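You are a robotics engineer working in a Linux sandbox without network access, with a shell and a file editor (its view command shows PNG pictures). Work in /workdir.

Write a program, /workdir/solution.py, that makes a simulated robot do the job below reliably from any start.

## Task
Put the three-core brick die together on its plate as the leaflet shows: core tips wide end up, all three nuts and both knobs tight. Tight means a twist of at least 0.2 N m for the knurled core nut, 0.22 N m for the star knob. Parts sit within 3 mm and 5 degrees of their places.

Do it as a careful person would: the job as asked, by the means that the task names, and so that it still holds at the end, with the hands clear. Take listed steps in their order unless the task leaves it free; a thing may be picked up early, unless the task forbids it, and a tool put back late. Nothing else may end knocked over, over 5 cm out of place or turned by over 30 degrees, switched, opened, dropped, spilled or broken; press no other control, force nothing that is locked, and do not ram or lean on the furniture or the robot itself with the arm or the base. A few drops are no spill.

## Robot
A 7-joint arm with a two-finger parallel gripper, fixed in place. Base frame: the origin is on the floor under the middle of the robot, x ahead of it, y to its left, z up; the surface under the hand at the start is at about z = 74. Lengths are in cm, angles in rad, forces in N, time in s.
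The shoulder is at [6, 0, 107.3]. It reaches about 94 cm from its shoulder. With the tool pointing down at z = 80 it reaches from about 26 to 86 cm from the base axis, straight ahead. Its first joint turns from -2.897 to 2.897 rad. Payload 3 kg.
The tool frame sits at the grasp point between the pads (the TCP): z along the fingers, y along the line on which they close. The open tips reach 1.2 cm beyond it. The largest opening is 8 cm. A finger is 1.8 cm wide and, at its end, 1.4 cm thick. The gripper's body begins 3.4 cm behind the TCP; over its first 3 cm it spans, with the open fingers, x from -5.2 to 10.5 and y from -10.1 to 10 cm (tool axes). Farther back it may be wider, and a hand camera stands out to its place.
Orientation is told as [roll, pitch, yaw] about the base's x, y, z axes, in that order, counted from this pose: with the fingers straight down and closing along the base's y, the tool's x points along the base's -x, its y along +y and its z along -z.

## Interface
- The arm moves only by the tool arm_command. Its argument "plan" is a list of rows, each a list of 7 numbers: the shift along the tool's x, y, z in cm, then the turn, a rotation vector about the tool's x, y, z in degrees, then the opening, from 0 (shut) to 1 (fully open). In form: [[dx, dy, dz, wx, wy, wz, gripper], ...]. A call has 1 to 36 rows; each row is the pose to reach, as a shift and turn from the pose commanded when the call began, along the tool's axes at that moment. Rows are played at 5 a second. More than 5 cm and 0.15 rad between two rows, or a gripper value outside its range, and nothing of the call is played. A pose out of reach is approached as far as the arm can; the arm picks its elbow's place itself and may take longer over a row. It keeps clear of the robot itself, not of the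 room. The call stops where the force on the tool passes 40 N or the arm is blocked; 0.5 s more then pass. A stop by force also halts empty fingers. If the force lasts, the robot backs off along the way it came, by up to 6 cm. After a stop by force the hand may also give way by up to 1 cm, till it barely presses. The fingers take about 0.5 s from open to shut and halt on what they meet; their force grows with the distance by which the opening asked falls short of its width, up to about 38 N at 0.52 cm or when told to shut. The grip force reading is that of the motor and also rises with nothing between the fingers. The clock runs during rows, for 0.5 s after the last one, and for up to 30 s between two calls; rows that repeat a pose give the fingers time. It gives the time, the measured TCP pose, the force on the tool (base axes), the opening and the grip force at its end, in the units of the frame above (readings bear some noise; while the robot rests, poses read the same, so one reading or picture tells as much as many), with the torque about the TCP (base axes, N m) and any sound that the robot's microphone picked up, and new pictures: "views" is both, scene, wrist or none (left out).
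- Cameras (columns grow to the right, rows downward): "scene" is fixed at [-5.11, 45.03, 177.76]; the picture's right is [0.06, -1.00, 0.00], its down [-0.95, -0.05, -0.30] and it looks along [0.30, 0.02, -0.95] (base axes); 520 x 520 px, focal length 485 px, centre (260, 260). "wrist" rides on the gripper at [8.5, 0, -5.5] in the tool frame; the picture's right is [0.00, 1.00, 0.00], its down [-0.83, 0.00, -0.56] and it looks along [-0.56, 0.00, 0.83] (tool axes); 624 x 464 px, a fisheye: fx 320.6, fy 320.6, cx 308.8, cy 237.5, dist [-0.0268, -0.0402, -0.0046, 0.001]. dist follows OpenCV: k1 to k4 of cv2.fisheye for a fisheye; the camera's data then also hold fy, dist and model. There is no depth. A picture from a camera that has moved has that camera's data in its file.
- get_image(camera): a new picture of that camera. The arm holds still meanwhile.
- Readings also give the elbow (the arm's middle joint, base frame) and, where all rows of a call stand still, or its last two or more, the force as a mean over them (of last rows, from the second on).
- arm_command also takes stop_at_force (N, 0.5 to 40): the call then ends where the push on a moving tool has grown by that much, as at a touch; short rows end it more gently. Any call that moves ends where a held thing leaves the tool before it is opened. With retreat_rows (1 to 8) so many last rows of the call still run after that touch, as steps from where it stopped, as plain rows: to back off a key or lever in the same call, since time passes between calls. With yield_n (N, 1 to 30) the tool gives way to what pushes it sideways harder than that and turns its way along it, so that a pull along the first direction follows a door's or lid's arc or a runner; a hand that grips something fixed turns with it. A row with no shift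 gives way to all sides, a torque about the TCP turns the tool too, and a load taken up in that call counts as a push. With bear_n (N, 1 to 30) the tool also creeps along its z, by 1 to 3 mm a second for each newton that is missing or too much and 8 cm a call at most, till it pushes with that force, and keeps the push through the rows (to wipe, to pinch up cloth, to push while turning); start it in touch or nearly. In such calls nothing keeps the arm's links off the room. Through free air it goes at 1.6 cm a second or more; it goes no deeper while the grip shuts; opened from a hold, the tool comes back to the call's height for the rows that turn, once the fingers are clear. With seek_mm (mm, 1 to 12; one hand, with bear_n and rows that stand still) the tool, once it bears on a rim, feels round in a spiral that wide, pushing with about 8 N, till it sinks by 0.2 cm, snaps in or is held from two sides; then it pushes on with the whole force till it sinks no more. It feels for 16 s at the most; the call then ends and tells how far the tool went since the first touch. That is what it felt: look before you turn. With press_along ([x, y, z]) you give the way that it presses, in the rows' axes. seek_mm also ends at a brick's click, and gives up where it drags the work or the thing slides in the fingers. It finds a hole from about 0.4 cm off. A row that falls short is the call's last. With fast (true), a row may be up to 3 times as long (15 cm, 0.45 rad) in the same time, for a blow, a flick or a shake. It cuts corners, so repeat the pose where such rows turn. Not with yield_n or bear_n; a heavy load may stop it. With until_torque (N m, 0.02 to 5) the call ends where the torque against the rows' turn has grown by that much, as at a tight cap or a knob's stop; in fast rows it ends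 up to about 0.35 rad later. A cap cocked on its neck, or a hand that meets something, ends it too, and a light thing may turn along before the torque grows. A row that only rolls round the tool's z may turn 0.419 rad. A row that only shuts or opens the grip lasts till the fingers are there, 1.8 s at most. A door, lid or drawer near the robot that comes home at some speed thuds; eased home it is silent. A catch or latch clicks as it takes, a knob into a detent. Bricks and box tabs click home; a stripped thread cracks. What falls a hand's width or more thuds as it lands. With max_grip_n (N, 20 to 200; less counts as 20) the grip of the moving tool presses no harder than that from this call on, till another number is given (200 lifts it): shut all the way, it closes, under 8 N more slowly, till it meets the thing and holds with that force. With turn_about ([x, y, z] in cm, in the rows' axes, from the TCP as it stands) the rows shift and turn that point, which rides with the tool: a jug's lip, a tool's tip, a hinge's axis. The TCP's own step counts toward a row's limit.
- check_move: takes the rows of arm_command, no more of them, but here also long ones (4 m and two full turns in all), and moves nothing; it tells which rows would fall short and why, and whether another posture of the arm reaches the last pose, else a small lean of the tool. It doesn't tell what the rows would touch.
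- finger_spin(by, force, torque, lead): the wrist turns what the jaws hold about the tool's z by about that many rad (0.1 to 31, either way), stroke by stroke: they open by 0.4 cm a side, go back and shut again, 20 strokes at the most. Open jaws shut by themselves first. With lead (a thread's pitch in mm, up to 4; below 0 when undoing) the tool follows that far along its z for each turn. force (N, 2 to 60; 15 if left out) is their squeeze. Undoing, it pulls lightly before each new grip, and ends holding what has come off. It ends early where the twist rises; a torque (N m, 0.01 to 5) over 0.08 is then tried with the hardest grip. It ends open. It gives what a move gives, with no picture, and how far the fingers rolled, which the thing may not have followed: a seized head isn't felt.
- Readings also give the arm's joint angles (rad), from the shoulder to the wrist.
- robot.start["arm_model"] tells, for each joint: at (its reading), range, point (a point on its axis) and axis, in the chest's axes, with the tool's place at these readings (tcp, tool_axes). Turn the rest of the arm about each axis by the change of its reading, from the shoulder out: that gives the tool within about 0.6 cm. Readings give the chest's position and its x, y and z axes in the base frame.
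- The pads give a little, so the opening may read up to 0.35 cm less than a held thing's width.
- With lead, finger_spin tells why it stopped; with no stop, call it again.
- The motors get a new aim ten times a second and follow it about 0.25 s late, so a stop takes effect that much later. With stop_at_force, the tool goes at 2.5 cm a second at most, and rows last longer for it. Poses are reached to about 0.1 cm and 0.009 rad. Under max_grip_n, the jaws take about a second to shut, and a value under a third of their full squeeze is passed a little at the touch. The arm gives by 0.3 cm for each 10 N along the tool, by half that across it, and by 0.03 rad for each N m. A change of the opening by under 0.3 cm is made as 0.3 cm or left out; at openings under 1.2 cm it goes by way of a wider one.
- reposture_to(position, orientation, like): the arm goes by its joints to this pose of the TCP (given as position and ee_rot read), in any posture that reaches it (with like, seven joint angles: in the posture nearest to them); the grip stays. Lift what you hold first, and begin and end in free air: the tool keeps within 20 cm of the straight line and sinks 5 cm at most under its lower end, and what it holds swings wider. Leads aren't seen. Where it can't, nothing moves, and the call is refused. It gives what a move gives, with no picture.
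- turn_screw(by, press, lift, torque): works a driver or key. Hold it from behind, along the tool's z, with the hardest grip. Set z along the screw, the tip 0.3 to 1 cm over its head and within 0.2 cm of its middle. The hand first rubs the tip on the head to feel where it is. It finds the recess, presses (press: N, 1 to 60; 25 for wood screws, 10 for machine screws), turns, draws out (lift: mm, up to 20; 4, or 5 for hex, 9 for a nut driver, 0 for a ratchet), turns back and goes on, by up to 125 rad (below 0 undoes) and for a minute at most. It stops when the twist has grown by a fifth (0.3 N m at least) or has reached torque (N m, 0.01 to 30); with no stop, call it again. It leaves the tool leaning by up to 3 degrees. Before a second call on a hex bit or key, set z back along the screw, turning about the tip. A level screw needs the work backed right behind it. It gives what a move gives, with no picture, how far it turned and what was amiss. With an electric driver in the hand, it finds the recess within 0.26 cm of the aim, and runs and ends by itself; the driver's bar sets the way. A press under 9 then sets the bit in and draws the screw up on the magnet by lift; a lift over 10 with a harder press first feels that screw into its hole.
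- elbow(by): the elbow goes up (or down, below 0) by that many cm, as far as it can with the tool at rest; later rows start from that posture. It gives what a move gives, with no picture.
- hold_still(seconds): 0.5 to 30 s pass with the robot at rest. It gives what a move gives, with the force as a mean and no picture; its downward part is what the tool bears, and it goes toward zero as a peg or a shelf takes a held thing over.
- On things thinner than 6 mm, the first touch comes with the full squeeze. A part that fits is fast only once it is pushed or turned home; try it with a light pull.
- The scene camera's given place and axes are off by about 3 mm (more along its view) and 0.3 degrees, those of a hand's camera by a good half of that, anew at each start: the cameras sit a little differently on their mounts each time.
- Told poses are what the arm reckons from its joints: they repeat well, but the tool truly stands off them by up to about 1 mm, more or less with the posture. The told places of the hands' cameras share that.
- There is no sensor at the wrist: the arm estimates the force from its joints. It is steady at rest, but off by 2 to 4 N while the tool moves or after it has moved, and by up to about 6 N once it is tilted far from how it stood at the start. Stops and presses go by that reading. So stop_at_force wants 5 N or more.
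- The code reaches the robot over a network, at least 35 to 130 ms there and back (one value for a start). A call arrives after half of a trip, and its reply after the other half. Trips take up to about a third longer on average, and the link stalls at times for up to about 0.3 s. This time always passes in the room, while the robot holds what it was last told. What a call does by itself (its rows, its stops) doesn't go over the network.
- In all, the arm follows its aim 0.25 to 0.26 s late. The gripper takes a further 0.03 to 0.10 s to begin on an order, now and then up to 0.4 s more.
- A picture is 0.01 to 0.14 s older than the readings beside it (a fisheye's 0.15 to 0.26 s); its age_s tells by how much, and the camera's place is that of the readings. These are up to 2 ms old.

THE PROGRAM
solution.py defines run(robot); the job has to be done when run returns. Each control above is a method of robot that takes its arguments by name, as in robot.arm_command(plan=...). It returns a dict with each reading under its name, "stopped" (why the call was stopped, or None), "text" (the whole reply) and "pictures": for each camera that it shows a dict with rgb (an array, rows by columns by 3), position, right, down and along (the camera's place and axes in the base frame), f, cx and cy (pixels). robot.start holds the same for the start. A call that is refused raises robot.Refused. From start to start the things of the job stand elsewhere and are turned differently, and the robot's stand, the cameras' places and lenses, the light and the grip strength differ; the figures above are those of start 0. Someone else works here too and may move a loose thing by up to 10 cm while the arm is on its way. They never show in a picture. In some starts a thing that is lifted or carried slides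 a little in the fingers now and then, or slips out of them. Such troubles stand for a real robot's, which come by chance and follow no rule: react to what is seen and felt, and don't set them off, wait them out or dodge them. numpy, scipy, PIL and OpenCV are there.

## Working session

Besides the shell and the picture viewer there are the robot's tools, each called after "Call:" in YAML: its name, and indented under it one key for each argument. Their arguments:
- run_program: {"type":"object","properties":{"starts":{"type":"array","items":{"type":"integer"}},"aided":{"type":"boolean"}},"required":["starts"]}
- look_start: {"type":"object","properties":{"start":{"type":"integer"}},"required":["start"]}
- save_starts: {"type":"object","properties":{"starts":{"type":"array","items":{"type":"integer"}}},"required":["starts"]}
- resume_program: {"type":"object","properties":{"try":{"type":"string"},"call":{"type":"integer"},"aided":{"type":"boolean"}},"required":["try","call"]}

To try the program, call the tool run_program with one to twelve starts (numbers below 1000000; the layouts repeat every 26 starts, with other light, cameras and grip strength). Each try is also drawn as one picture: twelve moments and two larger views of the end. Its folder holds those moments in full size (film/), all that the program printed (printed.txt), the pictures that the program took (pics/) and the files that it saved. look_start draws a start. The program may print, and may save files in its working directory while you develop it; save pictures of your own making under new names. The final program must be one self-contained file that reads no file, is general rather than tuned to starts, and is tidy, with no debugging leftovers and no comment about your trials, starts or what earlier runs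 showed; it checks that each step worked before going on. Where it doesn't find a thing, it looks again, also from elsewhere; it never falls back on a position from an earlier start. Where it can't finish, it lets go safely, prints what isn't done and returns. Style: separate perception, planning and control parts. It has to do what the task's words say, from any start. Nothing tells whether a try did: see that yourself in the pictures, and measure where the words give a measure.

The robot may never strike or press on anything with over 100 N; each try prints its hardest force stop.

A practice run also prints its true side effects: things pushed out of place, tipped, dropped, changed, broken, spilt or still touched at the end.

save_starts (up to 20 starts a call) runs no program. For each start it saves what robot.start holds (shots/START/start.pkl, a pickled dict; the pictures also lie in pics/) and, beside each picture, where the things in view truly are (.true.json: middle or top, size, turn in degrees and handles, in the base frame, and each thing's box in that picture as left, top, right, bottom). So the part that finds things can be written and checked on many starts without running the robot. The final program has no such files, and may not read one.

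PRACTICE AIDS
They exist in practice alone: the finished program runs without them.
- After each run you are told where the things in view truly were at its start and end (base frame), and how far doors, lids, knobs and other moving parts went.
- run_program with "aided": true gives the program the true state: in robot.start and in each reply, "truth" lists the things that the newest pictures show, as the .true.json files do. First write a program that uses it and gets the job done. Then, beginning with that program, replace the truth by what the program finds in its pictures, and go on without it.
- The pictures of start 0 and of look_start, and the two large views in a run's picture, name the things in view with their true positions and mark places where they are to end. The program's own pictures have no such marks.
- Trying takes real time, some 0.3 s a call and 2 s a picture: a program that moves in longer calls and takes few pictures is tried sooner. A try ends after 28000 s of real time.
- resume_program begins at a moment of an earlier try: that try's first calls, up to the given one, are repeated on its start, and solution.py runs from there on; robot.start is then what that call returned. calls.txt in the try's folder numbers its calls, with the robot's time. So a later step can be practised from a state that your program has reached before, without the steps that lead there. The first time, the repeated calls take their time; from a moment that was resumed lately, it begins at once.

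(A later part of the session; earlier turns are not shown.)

Call:
run_program:
  starts: [5,0,3,6,7,13,14,15,17,18,20,24]
  aided: true

```text
start 5: the program ran to its end; ended at 904 s after 355 calls; force stops 0; side effects: none; picture: runs/044_start5/film.png
truly, at the start (base frame, cm): core bridge middle [25.8, 46.4, 77.1], turned -46.0 degrees; core sleeve middle [54.3, 54.2, 74.9], turned -26.0 degrees; core tip middle [54.1, 36.9, 75.1], turned -59.0 degrees; core sleeve middle [59.9, 28.4, 74.9], turned 59.0 degrees; core tip middle [54.6, 24.1, 75.1], turned -79.0 degrees; core sleeve middle [62.4, 31.9, 74.9], turned 149.0 degrees; core tip middle [60.3, 44.6, 75.1], turned -54.0 degrees; short liner middle [18.8, 67.8, 75.5], turned 134.0 degrees; short liner middle [28.2, 82.9, 75.5], turned 133.0 degrees; short liner middle [40.6, 70.6, 75.5], turned 135.0 degrees; short liner middle [21.1, 77.2, 75.5], turned -62.0 degrees; long liner middle [8.9, 61.5, 75.5], turned -162.0 degrees; clamp bar middle [17.4, 39.2, 74.5], turned 140.0 degrees; long liner middle [6.5, 73.8, 75.5], turned -130.0 degrees; clamp bar middle [24.2, 40.5, 74.5], turned -44.0 degrees; knurled core nut middle [47.0, 30.3, 74.6], turned -137.0 degrees
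truly, at the end (base frame, cm): core bridge middle [38.0, 52.1, 78.0], turned -45.0 degrees; core sleeve middle [54.3, 54.2, 74.9], turned -26.0 degrees; core tip middle [54.1, 36.9, 75.1], turned -59.0 degrees; core sleeve middle [59.9, 28.4, 74.9], turned 59.0 degrees; core tip middle [54.6, 24.1, 75.1], turned -79.0 degrees; core sleeve middle [62.4, 31.9, 74.9], turned 149.0 degrees; core tip middle [60.3, 44.6, 75.1], turned -54.0 degrees; short liner middle [38.2, 61.6, 77.7], turned 135.0 degrees; short liner middle [47.5, 52.3, 77.7], turned 135.0 degrees; short liner middle [28.4, 51.9, 77.7], turned 135.0 degrees; short liner middle [37.8, 42.5, 77.7], turned -45.0 degrees; long liner middle [28.3, 61.6, 77.7], turned 45.0 degrees; clamp bar middle [30.0, 44.6, 74.5], turned 136.0 degrees; long liner middle [47.5, 42.4, 77.7], turned -135.0 degrees; clamp bar middle [24.2, 40.5, 74.5], turned -44.0 degrees; knurled core nut middle [47.0, 30.3, 74.6], turned -137.0 degrees
 0.5], 1, 0)]
Trying again at the clamp bar: dropped for the test.
   slipped at 405.0 [21.62 41.32 78.27] plate frame [ -3.94 -19.15   4.27]
  push 455.3 [ 11.83 -19.84   1.78] [ -2.64 -20.85   1.78] 0.0 thing [ -4.58 -20.99   0.52] [([-4.6, -21.1, 0.5], 4, 0), ([-1.5, -17.9, 0.5], 1, 0)]
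  take 480.9 [-18.42 -22.05   0.52] 0 0 [([-18.5, -22.0, 0.5], 4, 0), ([-1.5, -17.9, 0.5], 1, 0)]
DROP 29 34 497.7 [([-0.3, -10.9, 0.5], 1, 180), ([-1.5, -17.9, 0.5], 1, 0)]
Trying again at the clamp bar: dropped for the test.
   slipped at 497.7 [32.96 47.14 83.9 ] plate frame [-0.04 -7.02  9.9 ]
  take 527.1 [ 0.05 -6.95  4.96] 0 0 [([-0.3, -10.9, 0.5], 1, 180), ([-1.5, -17.9, 0.5], 1, 0)]
Trying again at the clamp bar: the part is not on its seat.
   slipped at 551.2 [33.07 47.17 87.62] plate frame [ 0.01 -6.92 13.62]
  take 579.8 [ 0.04 -7.    4.92] 0 0 [([-0.3, -10.9, 0.5], 1, 180), ([-1.5, -17.9, 0.5], 1, 0)]
Trying again at the clamp bar: the part is not on its seat.
   slipped at 604.4 [33.03 47.17 87.62] plate frame [-0.01 -6.95 13.62]
  take 632.6 [ 0.04 -6.98  4.96] 0 0 [([-0.3, -10.9, 0.5], 1, 180), ([-1.5, -17.9, 0.5], 1, 0)]
Trying again at the clamp bar: the part is not on its seat.
   slipped at 656.4 [33.05 47.2  87.68] plate frame [-0.02 -6.91 13.68]
  take 684.6 [ 0.06 -7.    4.96] 0 0 [([-0.3, -10.9, 0.5], 1, 180), ([-1.5, -17.9, 0.5], 1, 0)]
Trying again at the clamp bar: the clamp bar is not down on its seat.
  take 720.2 [ 0.04 -6.91  4.9 ] 0 0 [([-0.3, -10.9, 0.5], 1, 180), ([-1.5, -17.9, 0.5], 1, 0)]
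Trying again at the clamp bar: the clamp bar is not down on its seat.
  take 756.0 [ 0.04 -6.96  4.94] 0 0 [([-0.3, -10.9, 0.5], 1, 180), ([-1.5, -17.9, 0.5], 1, 0)]
Trying again at the clamp bar: the clamp bar is not down on its seat.
  take 792.0 [ 0.04 -6.96  5.03] 0 0 [([-0.3, -10.9, 0.5], 1, 180), ([-1.5, -17.9, 0.5], 1, 0)]
Trying again at the clamp bar: the part is not on its seat.
   slipped at 816.3 [33.1  47.17 87.67] plate frame [ 0.04 -6.9  13.67]
  take 844.9 [ 0.03 -7.02  4.97] 0 0 [([-0.3, -10.9, 0.5], 1, 180), ([-1.5, -17.9, 0.5], 1, 0)]
Trying again at the clamp bar: the part is not on its seat.
   slipped at 868.7 [33.1  47.19 87.61] plate frame [ 0.02 -6.88 13.61]
  take 897.1 [ 0.01 -7.03  4.97] 0 0 [([-0.3, -10.9, 0.5], 1, 180), ([-1.5, -17.9, 0.5], 1, 0)]
Stopped: test time. Not mounted: clamp bar, clamp bar, core sleeve, core sleeve, core sleeve, core tip, core tip, core tip, core nut, core nut, core nut, star knob, star knob.

start 0: the program ran to its end; ended at 613 s after 230 calls; force stops 0; side effects: none; picture: runs/044_start0/film.png
truly, at the start (base frame, cm): core bridge middle [29.5, 43.1, 77.1], turned -46.0 degrees; core sleeve middle [59.0, 27.5, 74.9], turned 134.0 degrees; core tip middle [56.0, 37.8, 75.1], turned 156.0 degrees; core sleeve middle [58.6, 54.0, 74.9], turned 96.0 degrees; core tip middle [52.7, 26.4, 75.1], turned -63.0 degrees; core sleeve middle [70.3, 37.6, 74.9], turned -25.0 degrees; core tip middle [62.2, 44.3, 75.1], turned 128.0 degrees; short liner middle [14.1, 64.2, 75.5], turned -34.0 degrees; short liner middle [21.1, 71.0, 75.5], turned -37.0 degrees; short liner middle [22.7, 82.2, 75.5], turned -112.0 degrees; short liner middle [42.9, 65.6, 75.5], turned -31.0 degrees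; long liner middle [6.6, 60.8, 75.5], turned -56.0 degrees; clamp bar middle [20.3, 36.1, 74.5], turned -46.0 degrees; long liner middle [-1.2, 59.2, 75.5], turned 145.0 degrees; clamp bar middle [23.5, 41.1, 74.5], turned -36.0 degrees; knurled core nut middle [40.8, 27.3, 74.6], turned 109.0 degrees
truly, at the end (base frame, cm): core bridge middle [38.0, 52.1, 78.0], turned -45.0 degrees; core tip middle [56.0, 37.8, 75.1], turned 156.0 degrees; core sleeve middle [58.6, 54.0, 74.9], turned 96.0 degrees; core tip middle [52.7, 26.4, 75.1], turned -63.0 degrees; core sleeve middle [70.3, 37.6, 74.9], turned -25.0 degrees; core tip middle [62.2, 44.3, 75.1], turned 128.0 degrees; short liner middle [37.8, 42.6, 77.7], turned -45.0 degrees; short liner middle [38.2, 61.7, 77.7], turned -45.0 degrees; short liner middle [47.6, 52.4, 77.7], turned -45.0 degrees; short liner middle [28.4, 51.9, 77.7], turned 135.0 degrees; long liner middle [47.6, 42.5, 77.7], turned -135.0 degrees; clamp bar middle [33.1, 47.3, 79.7], turned -45.0 degrees; long liner middle [28.4, 61.8, 77.7], turned 45.0 degrees; clamp bar middle [42.9, 57.0, 79.7], turned -45.0 degrees; knurled core nut middle [40.8, 27.3, 74.6], turned 109.0 degrees; knurled core nut middle [58.5, 18.3, 74.6], turned 180.0 degrees
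  take 335.7 [ -1.15 -23.83   0.51] 0 0 [([-1.2, -23.8, 0.5], 179, 0), ([-2.5, -18.0, 0.5], 9, 0)]
DROP 12 27 348.9 [([-0.7, -17.1, 1.5], 179, 0), ([-2.5, -18.0, 0.5], 9, 0)]
Trying again at the clamp bar: dropped for the test.
   slipped at 348.9 [27.12 42.1  79.94] plate frame [ -0.6  -14.78   5.93]
  take 415.6 [ -0.67 -17.07   1.54] 0 1 [([-0.7, -17.1, 1.5], 179, 0), ([-2.5, -18.0, 0.5], 9, 0)]
  take 450.2 [  0.59 -24.21   0.51] 0 0 [([0.7, -24.3, 0.5], 1, 0), ([-2.5, -18.0, 0.5], 9, 0)]
DROP 25 27 467.1 [([0.0, -6.9, 5.7], 0, 0), ([-2.5, -18.0, 0.5], 9, 0)]
Trying again at the clamp bar: dropped for the test.
   slipped at 467.1 [33.12 47.26 83.75] plate frame [ 0.   -6.89  9.74]
  take 482.9 [ 0.   -6.88  5.7 ] 0 0 [([0.0, -6.9, 5.7], 0, 0), ([-2.5, -18.0, 0.5], 9, 0)]
mounted 495.2 [([-0.0, -6.9, 5.7], 0, 0), ([-2.5, -18.0, 0.5], 9, 0)]
  push 501.7 [ 13.8  -15.63   1.65] [ 10.34 -16.16   1.65] 0.0 thing [ -2.46 -18.09   0.53] [([-0.0, -6.9, 5.7], 0, 0), ([-2.5, -18.0, 0.5], 9, 0)]
  take 519.0 [ -5.34 -18.45   0.53] 0 0 [([-0.0, -6.9, 5.7], 0, 0), ([-5.4, -18.5, 0.5], 8, 0)]
DROP 16 36 533.6 [([-0.0, -6.9, 5.7], 0, 0), ([-2.4, -12.7, 0.5], 178, 180)]
Trying again at the clamp bar: dropped for the test.
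   slipped at 533.6 [32.04 49.98 83.75] plate frame [-2.68 -5.73  9.74]
  push 558.6 [ 13.99 -13.4    1.65] [ -4.5  -12.62   1.65] 0.0 thing [ -2.45 -12.71   0.5 ] [([-0.0, -6.9, 5.7], 0, 0), ([-2.4, -12.7, 0.5], 178, 180)]
  take 586.3 [-20.35 -11.86   0.51] 0 0 [([-0.0, -6.9, 5.7], 0, 0), ([-20.3, -11.9, 0.5], 178, 180)]
mounted 611.6 [([-0.0, -6.9, 5.7], 0, 0), ([0.0, 6.9, 5.7], 0, 180)]
The die is assembled.

start 3: the program ran to its end; ended at 625 s after 234 calls; force stops 0; side effects: none; picture: runs/044_start3/film.png
truly, at the start (base frame, cm): core bridge middle [33.4, 45.2, 77.1], turned -47.0 degrees; core sleeve middle [67.6, 52.8, 74.9], turned 3.0 degrees; core tip middle [56.2, 19.1, 75.1], turned 140.0 degrees; core sleeve middle [40.2, 21.3, 74.9], turned 139.0 degrees; core tip middle [57.3, 36.0, 75.1], turned 33.0 degrees; core sleeve middle [63.0, 45.2, 74.9], turned -92.0 degrees; core tip middle [76.8, 50.5, 75.1], turned 153.0 degrees; short liner middle [15.2, 72.4, 75.5], turned -47.0 degrees; short liner middle [20.6, 74.0, 75.5], turned -47.0 degrees; short liner middle [21.0, 80.5, 75.5], turned -49.0 degrees; short liner middle [26.1, 85.5, 75.5], turned 150.0 degrees; long liner middle [9.2, 61.3, 75.5], turned -62.0 degrees; clamp bar middle [9.2, 52.5, 74.5], turned -45.0 degrees; long liner middle [12.0, 69.4, 75.5], turned -44.0 degrees; clamp bar middle [27.2, 44.1, 74.5], turned -40.0 degrees; knurled core nut middle [39.1, 27.9, 74.6], turned 102.0 degrees
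truly, at the end (base frame, cm): core bridge middle [41.5, 55.6, 78.0], turned -45.0 degrees; core sleeve middle [67.6, 52.8, 74.9], turned 3.0 degrees; core tip middle [56.2, 19.1, 75.1], turned 140.0 degrees; core sleeve middle [40.2, 21.3, 74.9], turned 139.0 degrees; core tip middle [57.3, 36.0, 75.1], turned 33.0 degrees; core sleeve middle [63.0, 45.2, 74.9], turned -92.0 degrees; core tip middle [76.8, 50.5, 75.1], turned 153.0 degrees; short liner middle [32.0, 55.5, 77.7], turned -45.0 degrees; short liner middle [41.3, 46.1, 77.7], turned -45.0 degrees; short liner middle [41.7, 65.2, 77.7], turned -45.0 degrees; short liner middle [51.1, 55.8, 77.7], turned 135.0 degrees; long liner middle [51.1, 46.1, 77.7], turned -135.0 degrees; clamp bar middle [36.6, 50.7, 79.7], turned -45.0 degrees; long liner middle [31.9, 65.3, 77.7], turned -135.0 degrees; clamp bar middle [46.4, 60.5, 79.7], turned -45.0 degrees; knurled core nut middle [39.1, 27.9, 74.6], turned 102.0 degrees
  take 378.6 [-20.57 -25.1    0.53] 0 0 [([-20.5, -25.1, 0.5], 0, 0), ([-1.9, -18.3, 0.5], 5, 0)]
DROP 24 38 394.8 [([-5.7, -11.9, 0.5], 0, 0), ([-1.9, -18.3, 0.5], 5, 0)]
Trying again at the clamp bar: dropped for the test.
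   slipped at 394.8 [31.16 51.15 82.59] plate frame [ -4.08 -10.51   8.61]
  push 422.0 [ 14.5  -16.92   1.68] [ 11.02 -17.22   1.68] 0.0 thing [ -1.89 -18.31   0.53] [([-5.7, -11.9, 0.5], 0, 0), ([-1.9, -18.3, 0.5], 5, 0)]
  take 440.2 [ -4.71 -18.51   0.52] 0 0 [([-5.7, -11.9, 0.5], 0, 0), ([-4.7, -18.6, 0.5], 5, 0)]
DROP 8 22 453.4 [([-5.7, -11.9, 0.5], 0, 0), ([-3.5, -15.7, 0.5], 3, 0)]
Trying again at the clamp bar: dropped for the test.
   slipped at 453.4 [29.77 47.93 79.29] plate frame [ -2.78 -13.77   5.31]
  push 474.2 [ 10.73 -11.87   1.68] [ -3.77 -11.92   1.68] 0.0 thing [ -5.72 -11.92   0.52] [([-5.7, -11.9, 0.5], 0, 0), ([-3.5, -15.7, 0.5], 3, 0)]
  take 500.2 [-19.56 -11.95   0.53] 0 0 [([-19.6, -12.0, 0.5], 0, 0), ([-3.5, -15.7, 0.5], 3, 0)]
mounted 523.7 [([0.1, -7.0, 5.7], 0, 0), ([-3.5, -15.7, 0.5], 3, 0)]
  push 530.1 [ -3.67 -13.36   1.68] [ -3.46 -16.86   1.68] 6.0 thing [ -3.53 -15.66   0.52] [([0.1, -7.0, 5.7], 0, 0), ([-3.5, -15.7, 0.5], 3, 0)]
  take 547.3 [ -3.36 -18.57   0.52] 0 0 [([0.1, -7.0, 5.7], 0, 0), ([-3.3, -18.6, 0.5], 3, 0)]
DROP 8 36 560.1 [([0.1, -7.0, 5.7], 0, 0), ([-3.0, -16.5, 0.5], 3, 0)]
Trying again at the clamp bar: dropped for the test.
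   slipped at 560.1 [28.95 47.19 78.87] plate frame [ -2.84 -14.87   4.89]
  push 580.2 [ -3.21 -14.16   1.68] [ -3.   -17.65   1.68] 6.0 thing [ -3.07 -16.45   0.51] [([0.1, -7.0, 5.7], 0, 0), ([-3.0, -16.5, 0.5], 3, 0)]
  take 597.6 [ -2.95 -19.26   0.52] 0 0 [([0.1, -7.0, 5.7], 0, 0), ([-2.9, -19.3, 0.5], 3, 0)]
mounted 622.9 [([0.1, -7.0, 5.7], 0, 0), ([0.0, 6.9, 5.7], 0, 0)]
The die is assembled.

start 6: the program ran to its end; ended at 566 s after 219 calls; force stops 0; side effects: none; picture: runs/044_start6/film.png
truly, at the start (base frame, cm): core bridge middle [29.6, 34.8, 77.1], turned -50.0 degrees; core sleeve middle [56.5, 14.4, 74.9], turned -151.0 degrees; core tip middle [53.0, 17.7, 75.1], turned -59.0 degrees; core sleeve middle [80.7, 19.8, 74.9], turned 50.0 degrees; core tip middle [50.7, 25.5, 75.1], turned -42.0 degrees; core sleeve middle [41.3, 18.8, 74.9], turned -72.0 degrees; core tip middle [65.9, 35.8, 75.1], turned -151.0 degrees; short liner middle [21.7, 83.1, 75.5], turned -161.0 degrees; short liner middle [18.0, 62.5, 75.5], turned 119.0 degrees; short liner middle [20.3, 69.1, 75.5], turned -42.0 degrees; short liner middle [26.9, 72.9, 75.5], turned -26.0 degrees; long liner middle [7.6, 52.3, 75.5], turned -39.0 degrees; clamp bar middle [12.9, 37.7, 74.5], turned -50.0 degrees; long liner middle [8.3, 58.6, 75.5], turned -51.0 degrees; clamp bar middle [25.5, 32.5, 74.5], turned -45.0 degrees; knurled core nut middle [59.4, 4.8, 74.6], turned -54.0 degrees
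truly, at the end (base frame, cm): core bridge middle [37.9, 45.0, 78.0], turned -45.0 degrees; core sleeve middle [56.5, 14.4, 74.9], turned -151.0 degrees; core tip middle [53.0, 17.7, 75.1], turned -59.0 degrees; core sleeve middle [80.7, 19.8, 74.9], turned 50.0 degrees; core tip middle [50.7, 25.5, 75.1], turned -42.0 degrees; core sleeve middle [41.3, 18.8, 74.9], turned -72.0 degrees; core tip middle [65.9, 35.8, 75.1], turned -151.0 degrees; short liner middle [47.5, 45.2, 77.7], turned 135.0 degrees; short liner middle [28.4, 44.9, 77.7], turned 135.0 degrees; short liner middle [37.8, 35.5, 77.7], turned -45.0 degrees; long liner middle [47.6, 35.4, 77.7], turned -135.0 degrees; clamp bar middle [42.8, 50.0, 79.7], turned -45.0 degrees; long liner middle [28.4, 54.6, 77.7], turned -135.0 degrees; clamp bar middle [33.1, 40.3, 79.7], turned -45.0 degrees; knurled core nut middle [59.4, 4.8, 74.6], turned -54.0 degrees; knurled core nut middle [55.2, 32.5, 74.6], turned 115.0 degrees
  take 361.2 [-12.36 -22.93   0.51] 0 0 [([-12.5, -23.0, 0.5], 175, 0), ([0.1, -17.7, 0.5], 0, 0)]
DROP 17 30 375.8 [([-4.7, -13.0, 0.5], 178, 0), ([0.1, -17.7, 0.5], 0, 0)]
Trying again at the clamp bar: dropped for the test.
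   slipped at 375.8 [27.7  39.53 81.59] plate frame [ -3.35 -11.19   7.6 ]
  push 390.7 [  0.09 -15.37   1.51] [  0.09 -18.87   1.51] 6.0 thing [  0.09 -17.67   0.51] [([-4.7, -13.0, 0.5], 178, 0), ([0.1, -17.7, 0.5], 0, 0)]
  take 408.7 [  0.1  -20.66   0.51] 0 0 [([-4.7, -13.0, 0.5], 178, 0), ([0.0, -20.7, 0.5], 0, 0)]
DROP 6 23 421.2 [([-4.7, -13.0, 0.5], 178, 0), ([0.1, -19.3, 0.5], 0, 0)]
Trying again at the clamp bar: dropped for the test.
   slipped at 421.2 [25.59 32.64 78.85] plate frame [  0.06 -17.53   4.86]
  take 438.4 [  0.19 -19.2    0.5 ] 0 0 [([-4.7, -13.0, 0.5], 178, 0), ([0.1, -19.3, 0.5], 0, 0)]
mounted 461.0 [([-4.7, -13.0, 0.5], 178, 0), ([-0.1, -6.8, 5.7], 0, 0)]
  push 467.6 [ -4.53 -10.69   1.67] [ -4.76 -17.19   1.67] 6.0 thing [ -4.61 -12.99   0.49] [([-4.7, -13.0, 0.5], 178, 0), ([-0.1, -6.8, 5.7], 0, 0)]
  take 486.4 [ -4.92 -18.88   0.49] 0 0 [([-5.0, -18.9, 0.5], 178, 0), ([-0.1, -6.8, 5.7], 0, 0)]
DROP 9 37 499.2 [([-4.5, -16.1, 0.5], 178, 0), ([-0.1, -6.8, 5.7], 0, 0)]
Trying again at the clamp bar: dropped for the test.
   slipped at 499.2 [24.86 37.78 79.17] plate frame [ -4.1  -14.44   5.18]
  push 522.8 [ -4.31 -13.8    1.67] [ -4.44 -17.3    1.67] 6.0 thing [ -4.4  -16.1    0.51] [([-4.5, -16.1, 0.5], 178, 0), ([-0.1, -6.8, 5.7], 0, 0)]
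  take 539.8 [ -4.56 -18.97   0.52] 0 0 [([-4.6, -19.0, 0.5], 178, 0), ([-0.1, -6.8, 5.7], 0, 0)]
mounted 564.5 [([-0.2, 6.9, 5.7], 0, 0), ([-0.1, -6.8, 5.7], 0, 0)]
The die is assembled.

start 7: the program ran to its end; ended at 885 s after 357 calls; force stops 4, the hardest at 40 N; side effects: none; picture: runs/044_start7/film.png
truly, at the start (base frame, cm): core bridge middle [29.9, 40.5, 77.1], turned -45.0 degrees; core sleeve middle [60.3, 38.6, 74.9], turned -103.0 degrees; core tip middle [54.8, 23.6, 75.1], turned 98.0 degrees; core sleeve middle [66.1, 25.9, 74.9], turned -59.0 degrees; core tip middle [68.0, 35.7, 75.1], turned -73.0 degrees; core sleeve middle [59.5, 53.0, 74.9], turned -125.0 degrees; core tip middle [75.5, 41.8, 75.1], turned -22.0 degrees; short liner middle [27.2, 64.7, 75.5], turned -142.0 degrees; short liner middle [18.4, 77.8, 75.5], turned -139.0 degrees; short liner middle [41.0, 68.8, 75.5], turned 158.0 degrees; short liner middle [26.8, 77.0, 75.5], turned -131.0 degrees; long liner middle [3.2, 59.4, 75.5], turned 158.0 degrees; clamp bar middle [24.5, 30.4, 74.5], turned -45.0 degrees; long liner middle [12.0, 60.4, 75.5], turned -41.0 degrees; clamp bar middle [26.6, 36.3, 74.5], turned -39.0 degrees; knurled core nut middle [46.7, 16.9, 74.6], turned 159.0 degrees
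truly, at the end (base frame, cm): core bridge middle [41.3, 48.4, 78.0], turned -45.0 degrees; core sleeve middle [60.3, 38.6, 74.9], turned -103.0 degrees; core tip middle [54.8, 23.6, 75.1], turned 98.0 degrees; core sleeve middle [66.1, 25.9, 74.9], turned -59.0 degrees; core tip middle [68.0, 35.7, 75.1], turned -73.0 degrees; core sleeve middle [59.5, 53.0, 74.9], turned -125.0 degrees; core tip middle [75.5, 41.8, 75.1], turned -22.0 degrees; short liner middle [41.2, 38.8, 77.7], turned 135.0 degrees; short liner middle [31.8, 48.2, 77.7], turned 135.0 degrees; short liner middle [41.5, 57.9, 77.7], turned 135.0 degrees; short liner middle [50.9, 48.6, 77.7], turned -45.0 degrees; long liner middle [31.7, 58.0, 77.7], turned 45.0 degrees; clamp bar middle [24.5, 30.4, 74.5], turned -45.0 degrees; long liner middle [51.0, 38.7, 77.7], turned -135.0 degrees; clamp bar middle [32.6, 39.8, 74.5], turned -45.0 degrees; knurled core nut middle [46.7, 16.9, 74.6], turned 159.0 degrees
22 378.9 [([0.8, -24.9, 0.5], 0, 0), ([-0.1, -12.5, 0.5], 0, 0)]
Trying again at the clamp bar: dropped for the test.
   slipped at 378.9 [36.49 43.65 83.7 ] plate frame [-0.07 -7.02  9.72]
  take 405.6 [ 0.02 -7.02  4.98] 0 0 [([0.8, -24.9, 0.5], 0, 0), ([-0.1, -12.5, 0.5], 0, 0)]
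Trying again at the clamp bar: the part slipped out of the fingers.
   slipped at 415.5 [36.63 43.56 80.89] plate frame [ 0.09 -6.99  6.91]
  take 443.4 [ 0.03 -7.14  4.95] 0 0 [([0.8, -24.9, 0.5], 0, 0), ([-0.1, -12.5, 0.5], 0, 0)]
Trying again at the clamp bar: the part is not on its seat.
   slipped at 472.1 [36.64 43.7  87.65] plate frame [ 0.   -6.88 13.67]
  take 496.8 [ 0.04 -7.2   4.95] 0 0 [([0.8, -24.9, 0.5], 0, 0), ([-0.1, -12.5, 0.5], 0, 0)]
Trying again at the clamp bar: the part is not on its seat.
   slipped at 525.0 [36.6  43.64 87.62] plate frame [ 0.01 -6.95 13.64]
  take 549.7 [ 0.03 -7.2   4.94] 0 0 [([0.8, -24.9, 0.5], 0, 0), ([-0.1, -12.5, 0.5], 0, 0)]
Trying again at the clamp bar: the part is not on its seat.
   slipped at 578.3 [36.61 43.7  87.67] plate frame [-0.02 -6.9  13.69]
  take 603.1 [ 0.06 -7.23  4.92] 0 0 [([0.8, -24.9, 0.5], 0, 0), ([-0.1, -12.5, 0.5], 0, 0)]
Trying again at the clamp bar: the part is not on its seat.
   slipped at 630.0 [36.63 43.68 87.66] plate frame [ 0.01 -6.9  13.68]
  take 654.8 [ 0.05 -7.21  4.93] 0 0 [([0.8, -24.9, 0.5], 0, 0), ([-0.1, -12.5, 0.5], 0, 0)]
Trying again at the clamp bar: the part is not on its seat.
   slipped at 682.3 [36.58 43.64 87.61] plate frame [ 0.   -6.97 13.63]
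  take 707.0 [ 0.04 -7.22  4.96] 0 0 [([0.8, -24.9, 0.5], 0, 0), ([-0.1, -12.5, 0.5], 0, 0)]
Trying again at the clamp bar: the part is not on its seat.
   slipped at 734.2 [36.63 43.7  87.64] plate frame [-0.01 -6.89 13.66]
  take 758.9 [ 0.04 -7.24  4.94] 0 0 [([0.8, -24.9, 0.5], 0, 0), ([-0.1, -12.5, 0.5], 0, 0)]
Trying again at the clamp bar: the part is not on its seat.
   slipped at 786.8 [36.58 43.65 87.6 ] plate frame [-0.01 -6.96 13.62]
  take 811.2 [ 0.05 -7.24  4.92] 0 0 [([0.8, -24.9, 0.5], 0, 0), ([-0.1, -12.5, 0.5], 0, 0)]
Trying again at the clamp bar: the clamp bar is not down on its seat.
  take 848.0 [-0.01 -7.14  5.04] 0 0 [([0.8, -24.9, 0.5], 0, 0), ([-0.1, -12.5, 0.5], 0, 0)]
Trying again at the clamp bar: the clamp bar is not down on its seat.
Stopped: test time. Not mounted: clamp bar, clamp bar, core sleeve, core sleeve, core sleeve, core tip, core tip, core tip, core nut, core nut, core nut, star knob, star knob.

start 13: the program ran to its end; ended at 660 s after 248 calls; force stops 2, the hardest at 40 N; side effects: none; picture: runs/044_start13/film.png
truly, at the start (base frame, cm): core bridge middle [25.5, 38.5, 77.1], turned -44.0 degrees; core sleeve middle [67.8, 26.4, 74.9], turned 3.0 degrees; core tip middle [39.2, 24.2, 75.1], turned -25.0 degrees; core sleeve middle [45.2, 22.1, 74.9], turned 21.0 degrees; core tip middle [54.1, 41.1, 75.1], turned -70.0 degrees; core sleeve middle [63.8, 19.1, 74.9], turned 14.0 degrees; core tip middle [49.4, 30.3, 75.1], turned 58.0 degrees; short liner middle [6.4, 68.0, 75.5], turned -36.0 degrees; short liner middle [17.3, 79.9, 75.5], turned -15.0 degrees; short liner middle [11.5, 74.8, 75.5], turned -38.0 degrees; short liner middle [46.6, 55.8, 75.5], turned 112.0 degrees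; long liner middle [-0.6, 57.3, 75.5], turned -44.0 degrees; clamp bar middle [3.2, 46.4, 74.5], turned 130.0 degrees; long liner middle [-0.4, 68.4, 75.5], turned -44.0 degrees; clamp bar middle [19.6, 38.5, 74.5], turned -45.0 degrees; knurled core nut middle [40.8, 11.1, 74.6], turned 101.0 degrees
truly, at the end (base frame, cm): core bridge middle [30.9, 52.1, 78.0], turned -45.0 degrees; core sleeve middle [67.8, 26.4, 74.9], turned 3.0 degrees; core tip middle [39.2, 24.2, 75.1], turned -25.0 degrees; core sleeve middle [45.2, 22.1, 74.9], turned 21.0 degrees; core tip middle [54.1, 41.1, 75.1], turned -70.0 degrees; core sleeve middle [63.8, 19.1, 74.9], turned 14.0 degrees; core tip middle [49.4, 30.3, 75.1], turned 58.0 degrees; short liner middle [31.1, 61.7, 77.7], turned -45.0 degrees; short liner middle [40.5, 52.3, 77.7], turned 135.0 degrees; short liner middle [30.7, 42.5, 77.7], turned -44.0 degrees; short liner middle [21.3, 51.9, 77.7], turned 135.0 degrees; long liner middle [40.6, 42.5, 77.7], turned -135.0 degrees; clamp bar middle [26.0, 47.2, 79.7], turned 135.0 degrees; long liner middle [21.3, 61.7, 77.7], turned -135.0 degrees; clamp bar middle [23.4, 44.5, 74.5], turned -46.0 degrees; knurled core nut middle [40.8, 11.1, 74.6], turned 101.0 degrees
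  take 385.5 [-15.49 -23.7    0.52] 0 0 [([-15.5, -23.7, 0.5], 175, 0), ([1.6, -17.6, 0.5], 0, 0)]
DROP 19 33 400.3 [([-5.7, -13.0, 0.5], 179, 0), ([1.6, -17.6, 0.5], 0, 0)]
Trying again at the clamp bar: dropped for the test.
   slipped at 400.3 [19.98 47.02 81.55] plate frame [ -4.13 -11.34   7.55]
  push 415.4 [ -0.84 -15.24   1.5 ] [ -0.81 -18.74   1.5 ] 6.0 thing [  1.68 -17.52   0.53] [([-5.7, -13.0, 0.5], 179, 0), ([1.6, -17.6, 0.5], 0, 0)]
  take 433.4 [  1.69 -20.48   0.52] 0 0 [([-5.7, -13.0, 0.5], 179, 0), ([1.6, -20.5, 0.5], 0, 0)]
DROP 17 23 449.1 [([-5.7, -13.0, 0.5], 179, 0), ([0.1, -10.7, 0.5], 179, 180)]
Trying again at the clamp bar: dropped for the test.
   slipped at 449.1 [25.78 46.93 83.58] plate frame [ 0.03 -7.3   9.58]
  take 477.7 [ 0.05 -6.91  4.89] 0 0 [([-5.7, -13.0, 0.5], 179, 0), ([0.1, -10.7, 0.5], 179, 180)]
Trying again at the clamp bar: the part is not on its seat.
   slipped at 501.4 [26.07 47.26 87.6 ] plate frame [ 0.   -6.86 13.6 ]
  take 530.4 [ 0.07 -6.98  5.1 ] 0 0 [([-5.7, -13.0, 0.5], 179, 0), ([0.1, -10.7, 0.5], 179, 180)]
Trying again at the clamp bar: the part slipped out of the fingers.
   slipped at 541.5 [26.   47.17 80.54] plate frame [ 0.01 -6.97  6.54]
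  push 582.4 [ 10.78 -13.42   1.66] [ -3.71 -13.09   1.66] 0.0 thing [ -5.66 -13.05   0.53] [([-5.7, -13.0, 0.5], 179, 0), ([0.1, -10.7, 0.5], 179, 180)]
  take 608.4 [-19.55 -12.68   0.53] 0 0 [([-19.6, -12.7, 0.5], 179, 0), ([0.1, -10.7, 0.5], 179, 180)]
mounted 632.4 [([-0.0, -6.9, 5.7], 0, 0), ([0.1, -10.7, 0.5], 179, 180)]
Stopped: no clamp bar was found that can be gripped. Not mounted: clamp bar, core sleeve, core sleeve, core sleeve, core tip, core tip, core tip, core nut, core nut, core nut, star knob, star knob.

start 14: the program ran to its end; ended at 804 s after 280 calls; force stops 0; side effects: none; picture: runs/044_start14/film.png
truly, at the start (base frame, cm): core bridge middle [46.6, 19.2, 77.1], turned -88.0 degrees; core sleeve middle [58.5, -12.5, 74.9], turned 68.0 degrees; core tip middle [59.8, -0.5, 75.1], turned -100.0 degrees; core sleeve middle [35.8, -11.5, 74.9], turned 99.0 degrees; core tip middle [67.5, -3.7, 75.1], turned -58.0 degrees; core sleeve middle [40.5, -21.0, 74.9], turned 22.0 degrees; core tip middle [74.3, -8.7, 75.1], turned -36.0 degrees; short liner middle [57.9, 60.7, 75.5], turned -174.0 degrees; short liner middle [74.1, 50.2, 75.5], turned 45.0 degrees; short liner middle [64.9, 47.6, 75.5], turned -95.0 degrees; short liner middle [55.6, 43.9, 75.5], turned 28.0 degrees; long liner middle [44.2, 46.3, 75.5], turned -107.0 degrees; clamp bar middle [35.8, 15.8, 74.5], turned -83.0 degrees; long liner middle [35.5, 55.1, 75.5], turned -90.0 degrees; clamp bar middle [41.7, 18.8, 74.5], turned -89.0 degrees; knurled core nut middle [36.7, -16.6, 74.6], turned -20.0 degrees
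truly, at the end (base frame, cm): core bridge middle [58.7, 20.0, 78.0], turned -90.0 degrees; core sleeve middle [58.5, -12.5, 74.9], turned 68.0 degrees; core tip middle [59.8, -0.5, 75.1], turned -100.0 degrees; core sleeve middle [35.8, -11.5, 74.9], turned 99.0 degrees; core tip middle [67.5, -3.7, 75.1], turned -58.0 degrees; core sleeve middle [40.5, -21.0, 74.9], turned 22.0 degrees; core tip middle [74.3, -8.7, 75.1], turned -36.0 degrees; short liner middle [65.6, 26.6, 77.7], turned -90.0 degrees; short liner middle [65.6, 13.4, 77.7], turned 90.0 degrees; short liner middle [51.8, 13.4, 77.7], turned -90.0 degrees; short liner middle [51.8, 26.6, 77.7], turned 90.0 degrees; long liner middle [58.7, 33.6, 77.7], turned -180.0 degrees; clamp bar middle [62.2, 23.3, 77.6], turned -89.0 degrees; long liner middle [58.7, 6.4, 77.7], turned -180.0 degrees; clamp bar middle [51.7, 20.0, 79.7], turned -90.0 degrees; knurled core nut middle [36.7, -16.6, 74.6], turned -20.0 degrees
  take 337.8 [  4.16 -22.88   0.53] 0 0 [([4.2, -22.8, 0.5], 7, 0), ([1.2, -16.9, 0.5], 1, 0)]
DROP 15 26 352.6 [([1.5, -12.5, 0.5], 3, 0), ([1.2, -16.9, 0.5], 1, 0)]
Trying again at the clamp bar: dropped for the test.
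   slipped at 352.6 [48.08 19.04 83.35] plate frame [  0.97 -10.56   9.36]
  push 398.6 [ 17.62 -16.88   1.67] [ -0.88 -17.13   1.67] 0.0 thing [  1.17 -17.1    0.52] [([1.5, -12.5, 0.5], 3, 0), ([1.2, -16.9, 0.5], 1, 0)]
  take 427.4 [-16.69 -17.27   0.53] 0 0 [([1.5, -12.5, 0.5], 3, 0), ([-16.7, -17.2, 0.5], 1, 0)]
DROP 27 29 444.6 [([1.5, -12.5, 0.5], 3, 0), ([0.0, -6.8, 5.7], 0, 0)]
Trying again at the clamp bar: dropped for the test.
   slipped at 444.6 [51.77 19.94 83.85] plate frame [ 0.07 -6.87  9.86]
  take 460.3 [ 0.01 -6.92  5.71] 0 0 [([1.5, -12.5, 0.5], 3, 0), ([0.0, -6.8, 5.7], 0, 0)]
mounted 472.7 [([1.5, -12.5, 0.5], 3, 0), ([0.0, -6.9, 5.7], 0, 0)]
  push 479.6 [ 17.95 -11.76   1.51] [  3.47 -12.52   1.51] 0.0 thing [  1.52 -12.62   0.53] [([1.5, -12.5, 0.5], 3, 0), ([0.0, -6.9, 5.7], 0, 0)]
  push 502.3 [  4.19 -12.53   1.67] [ -2.3  -12.89   1.67] 0.0 thing [-12.23 -13.44   0.5 ] [([-12.3, -13.3, 0.5], 3, 0), ([0.0, -6.9, 5.7], 0, 0)]
  take 521.5 [-18.1  -13.69   0.52] 0 0 [([-18.1, -13.6, 0.5], 3, 0), ([0.0, -6.9, 5.7], 0, 0)]
DROP 27 38 538.5 [([-3.3, 3.6, 3.6], 1, 12), ([0.0, -6.9, 5.7], 0, 0)]
Trying again at the clamp bar: dropped for the test.
   slipped at 538.5 [63.48 21.84 83.68] plate frame [-1.8   4.85  9.69]
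Stopped: no clamp bar was found that can be gripped. Not mounted: clamp bar, core sleeve, core sleeve, core sleeve, core tip, core tip, core tip, core nut, core nut, core nut, star knob, star knob.

start 15: the program ran to its end; ended at 964 s after 364 calls; force stops 3, the hardest at 56 N; side effects: none; picture: runs/044_start15/film.png
truly, at the start (base frame, cm): core bridge middle [29.5, 36.4, 77.1], turned -44.0 degrees; core sleeve middle [67.3, 26.5, 74.9], turned 1.0 degrees; core tip middle [57.9, 34.3, 75.1], turned -20.0 degrees; core sleeve middle [63.1, 40.5, 74.9], turned 45.0 degrees; core tip middle [62.6, 19.8, 75.1], turned -40.0 degrees; core sleeve middle [52.2, 7.7, 74.9], turned -66.0 degrees; core tip middle [70.3, 21.4, 75.1], turned 63.0 degrees; short liner middle [3.0, 48.2, 75.5], turned -62.0 degrees; short liner middle [19.5, 62.0, 75.5], turned -28.0 degrees; short liner middle [49.3, 52.1, 75.5], turned -59.0 degrees; short liner middle [27.1, 70.0, 75.5], turned -170.0 degrees; long liner middle [4.8, 55.0, 75.5], turned -49.0 degrees; clamp bar middle [19.5, 32.0, 74.5], turned -50.0 degrees; long liner middle [9.9, 55.8, 75.5], turned -45.0 degrees; clamp bar middle [29.7, 30.3, 74.5], turned -46.0 degrees; knurled core nut middle [34.2, 17.9, 74.6], turned -38.0 degrees
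truly, at the end (base frame, cm): core bridge middle [37.8, 44.9, 78.0], turned -45.0 degrees; core sleeve middle [67.3, 26.5, 74.9], turned 1.0 degrees; core tip middle [57.9, 34.3, 75.1], turned -20.0 degrees; core sleeve middle [63.1, 40.5, 74.9], turned 45.0 degrees; core tip middle [62.6, 19.8, 75.1], turned -40.0 degrees; core sleeve middle [52.2, 7.7, 74.9], turned -66.0 degrees; core tip middle [70.3, 21.4, 75.1], turned 63.0 degrees; short liner middle [47.4, 45.0, 77.7], turned -45.0 degrees; short liner middle [37.7, 35.2, 77.7], turned -45.0 degrees; short liner middle [28.3, 44.7, 77.7], turned -45.0 degrees; short liner middle [38.0, 54.4, 77.7], turned 135.0 degrees; long liner middle [28.2, 54.5, 77.7], turned -135.0 degrees; clamp bar middle [29.4, 38.4, 74.5], turned -45.0 degrees; long liner middle [47.5, 35.2, 77.7], turned -135.0 degrees; clamp bar middle [29.7, 30.3, 74.5], turned -46.0 degrees; knurled core nut middle [34.2, 17.9, 74.6], turned -38.0 degrees
again at the clamp bar: dropped for the test.
   slipped at 463.4 [32.67 39.93 83.69] plate frame [-0.08 -7.3   9.7 ]
  take 493.2 [ 0.01 -7.    4.97] 0 0 [([-1.3, -10.7, 0.5], 0, 180), ([4.6, -16.2, 0.5], 179, 0)]
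Trying again at the clamp bar: the part slipped out of the fingers.
   slipped at 503.5 [33.05 40.08 81.29] plate frame [ 0.08 -6.92  7.3 ]
  take 536.8 [ 0.05 -7.03  4.94] 0 0 [([-1.3, -10.7, 0.5], 0, 180), ([4.6, -16.2, 0.5], 179, 0)]
Trying again at the clamp bar: the part slipped out of the fingers.
   slipped at 548.9 [32.99 40.   81.52] plate frame [ 0.09 -7.02  7.53]
  take 580.0 [ 0.06 -7.12  4.94] 0 0 [([-1.3, -10.7, 0.5], 0, 180), ([4.6, -16.2, 0.5], 179, 0)]
Trying again at the clamp bar: the clamp bar is not down on its seat.
  take 616.9 [-0.   -7.07  5.2 ] 0 0 [([-1.3, -10.7, 0.5], 0, 180), ([4.6, -16.2, 0.5], 179, 0)]
Trying again at the clamp bar: the part is not on its seat.
   slipped at 642.0 [33.06 40.17 87.65] plate frame [ 0.02 -6.85 13.66]
  take 673.0 [ 0.07 -7.14  4.9 ] 0 0 [([-1.3, -10.7, 0.5], 0, 180), ([4.6, -16.2, 0.5], 179, 0)]
Trying again at the clamp bar: the clamp bar is not down on its seat.
  take 710.4 [-0.01 -7.09  5.17] 0 0 [([-1.3, -10.7, 0.5], 0, 180), ([4.6, -16.2, 0.5], 179, 0)]
Trying again at the clamp bar: the clamp bar is not down on its seat.
  take 747.9 [ 0.01 -7.09  5.03] 0 0 [([-1.3, -10.7, 0.5], 0, 180), ([4.6, -16.2, 0.5], 179, 0)]
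Trying again at the clamp bar: the clamp bar is not down on its seat.
  take 785.6 [ 0.03 -7.1   4.96] 0 0 [([-1.3, -10.7, 0.5], 0, 180), ([4.6, -16.2, 0.5], 179, 0)]
Trying again at the clamp bar: the clamp bar is not down on its seat.
  take 823.1 [ 0.   -7.09  4.92] 0 0 [([-1.3, -10.7, 0.5], 0, 180), ([4.6, -16.2, 0.5], 179, 0)]
Trying again at the clamp bar: the clamp bar is not down on its seat.
  take 860.8 [ 0.04 -7.1   4.95] 0 0 [([-1.3, -10.7, 0.5], 0, 180), ([4.6, -16.2, 0.5], 179, 0)]
Trying again at the clamp bar: the clamp bar is not down on its seat.
  take 898.2 [ 0.02 -7.12  4.98] 0 0 [([-1.3, -10.7, 0.5], 0, 180), ([4.6, -16.2, 0.5], 179, 0)]
Trying again at the clamp bar: the clamp bar is not down on its seat.
  take 935.3 [ 0.02 -7.1   5.05] 0 0 [([-1.3, -10.7, 0.5], 0, 180), ([4.6, -16.2, 0.5], 179, 0)]
Trying again at the clamp bar: the clamp bar is not down on its seat.
Stopped: test time. Not mounted: clamp bar, clamp bar, core sleeve, core sleeve, core sleeve, core tip, core tip, core tip, core nut, core nut, core nut, star knob, star knob.

start 17: the program ran to its end; ended at 632 s after 243 calls; force stops 0; side effects: none; picture: runs/044_start17/film.png
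truly, at the start (base frame, cm): core bridge middle [22.6, 41.7, 77.1], turned -49.0 degrees; core sleeve middle [60.1, 19.0, 74.9], turned -157.0 degrees; core tip middle [33.4, 25.4, 75.1], turned -25.0 degrees; core sleeve middle [70.2, 43.7, 74.9], turned 5.0 degrees; core tip middle [50.9, 32.4, 75.1], turned -51.0 degrees; core sleeve middle [35.6, 20.8, 74.9], turned 34.0 degrees; core tip middle [60.6, 41.4, 75.1], turned 115.0 degrees; short liner middle [24.4, 82.2, 75.5], turned -31.0 degrees; short liner middle [6.9, 61.0, 75.5], turned 79.0 degrees; short liner middle [44.8, 58.6, 75.5], turned 126.0 degrees; short liner middle [18.4, 70.0, 75.5], turned -32.0 degrees; long liner middle [-3.7, 55.5, 75.5], turned 124.0 degrees; clamp bar middle [39.4, 10.4, 74.5], turned -44.0 degrees; long liner middle [3.7, 73.9, 75.5], turned -139.0 degrees; clamp bar middle [16.5, 37.6, 74.5], turned -46.0 degrees; knurled core nut middle [51.9, 10.2, 74.6], turned 12.0 degrees
truly, at the end (base frame, cm): core bridge middle [34.4, 48.6, 78.0], turned -45.0 degrees; core sleeve middle [60.1, 19.0, 74.9], turned -157.0 degrees; core tip middle [33.4, 25.4, 75.1], turned -25.0 degrees; core sleeve middle [70.2, 43.7, 74.9], turned 5.0 degrees; core tip middle [50.9, 32.4, 75.1], turned -51.0 degrees; core sleeve middle [35.6, 20.8, 74.9], turned 34.0 degrees; core tip middle [60.6, 41.4, 75.1], turned 115.0 degrees; short liner middle [44.0, 48.8, 77.7], turned -45.0 degrees; short liner middle [34.3, 39.1, 77.7], turned 135.0 degrees; short liner middle [24.9, 48.4, 77.7], turned 135.0 degrees; short liner middle [34.7, 58.2, 77.7], turned -45.0 degrees; long liner middle [24.8, 58.2, 77.7], turned 45.0 degrees; clamp bar middle [39.4, 53.5, 79.7], turned -45.0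 degrees; long liner middle [44.1, 39.0, 77.7], turned -135.0 degrees; clamp bar middle [29.5, 43.8, 79.7], turned -45.0 degrees; knurled core nut middle [51.9, 10.2, 74.6], turned 12.0 degrees
  take 388.2 [ -4.94 -20.44   0.54] 0 0 [([30.5, -23.5, 0.5], 1, 0), ([-4.9, -20.5, 0.5], 179, 0)]
DROP 12 24 401.9 [([30.5, -23.5, 0.5], 1, 0), ([-2.4, -13.7, 0.5], 179, 0)]
Trying again at the clamp bar: dropped for the test.
   slipped at 401.9 [25.08 41.61 82.12] plate frame [ -1.69 -11.56   8.14]
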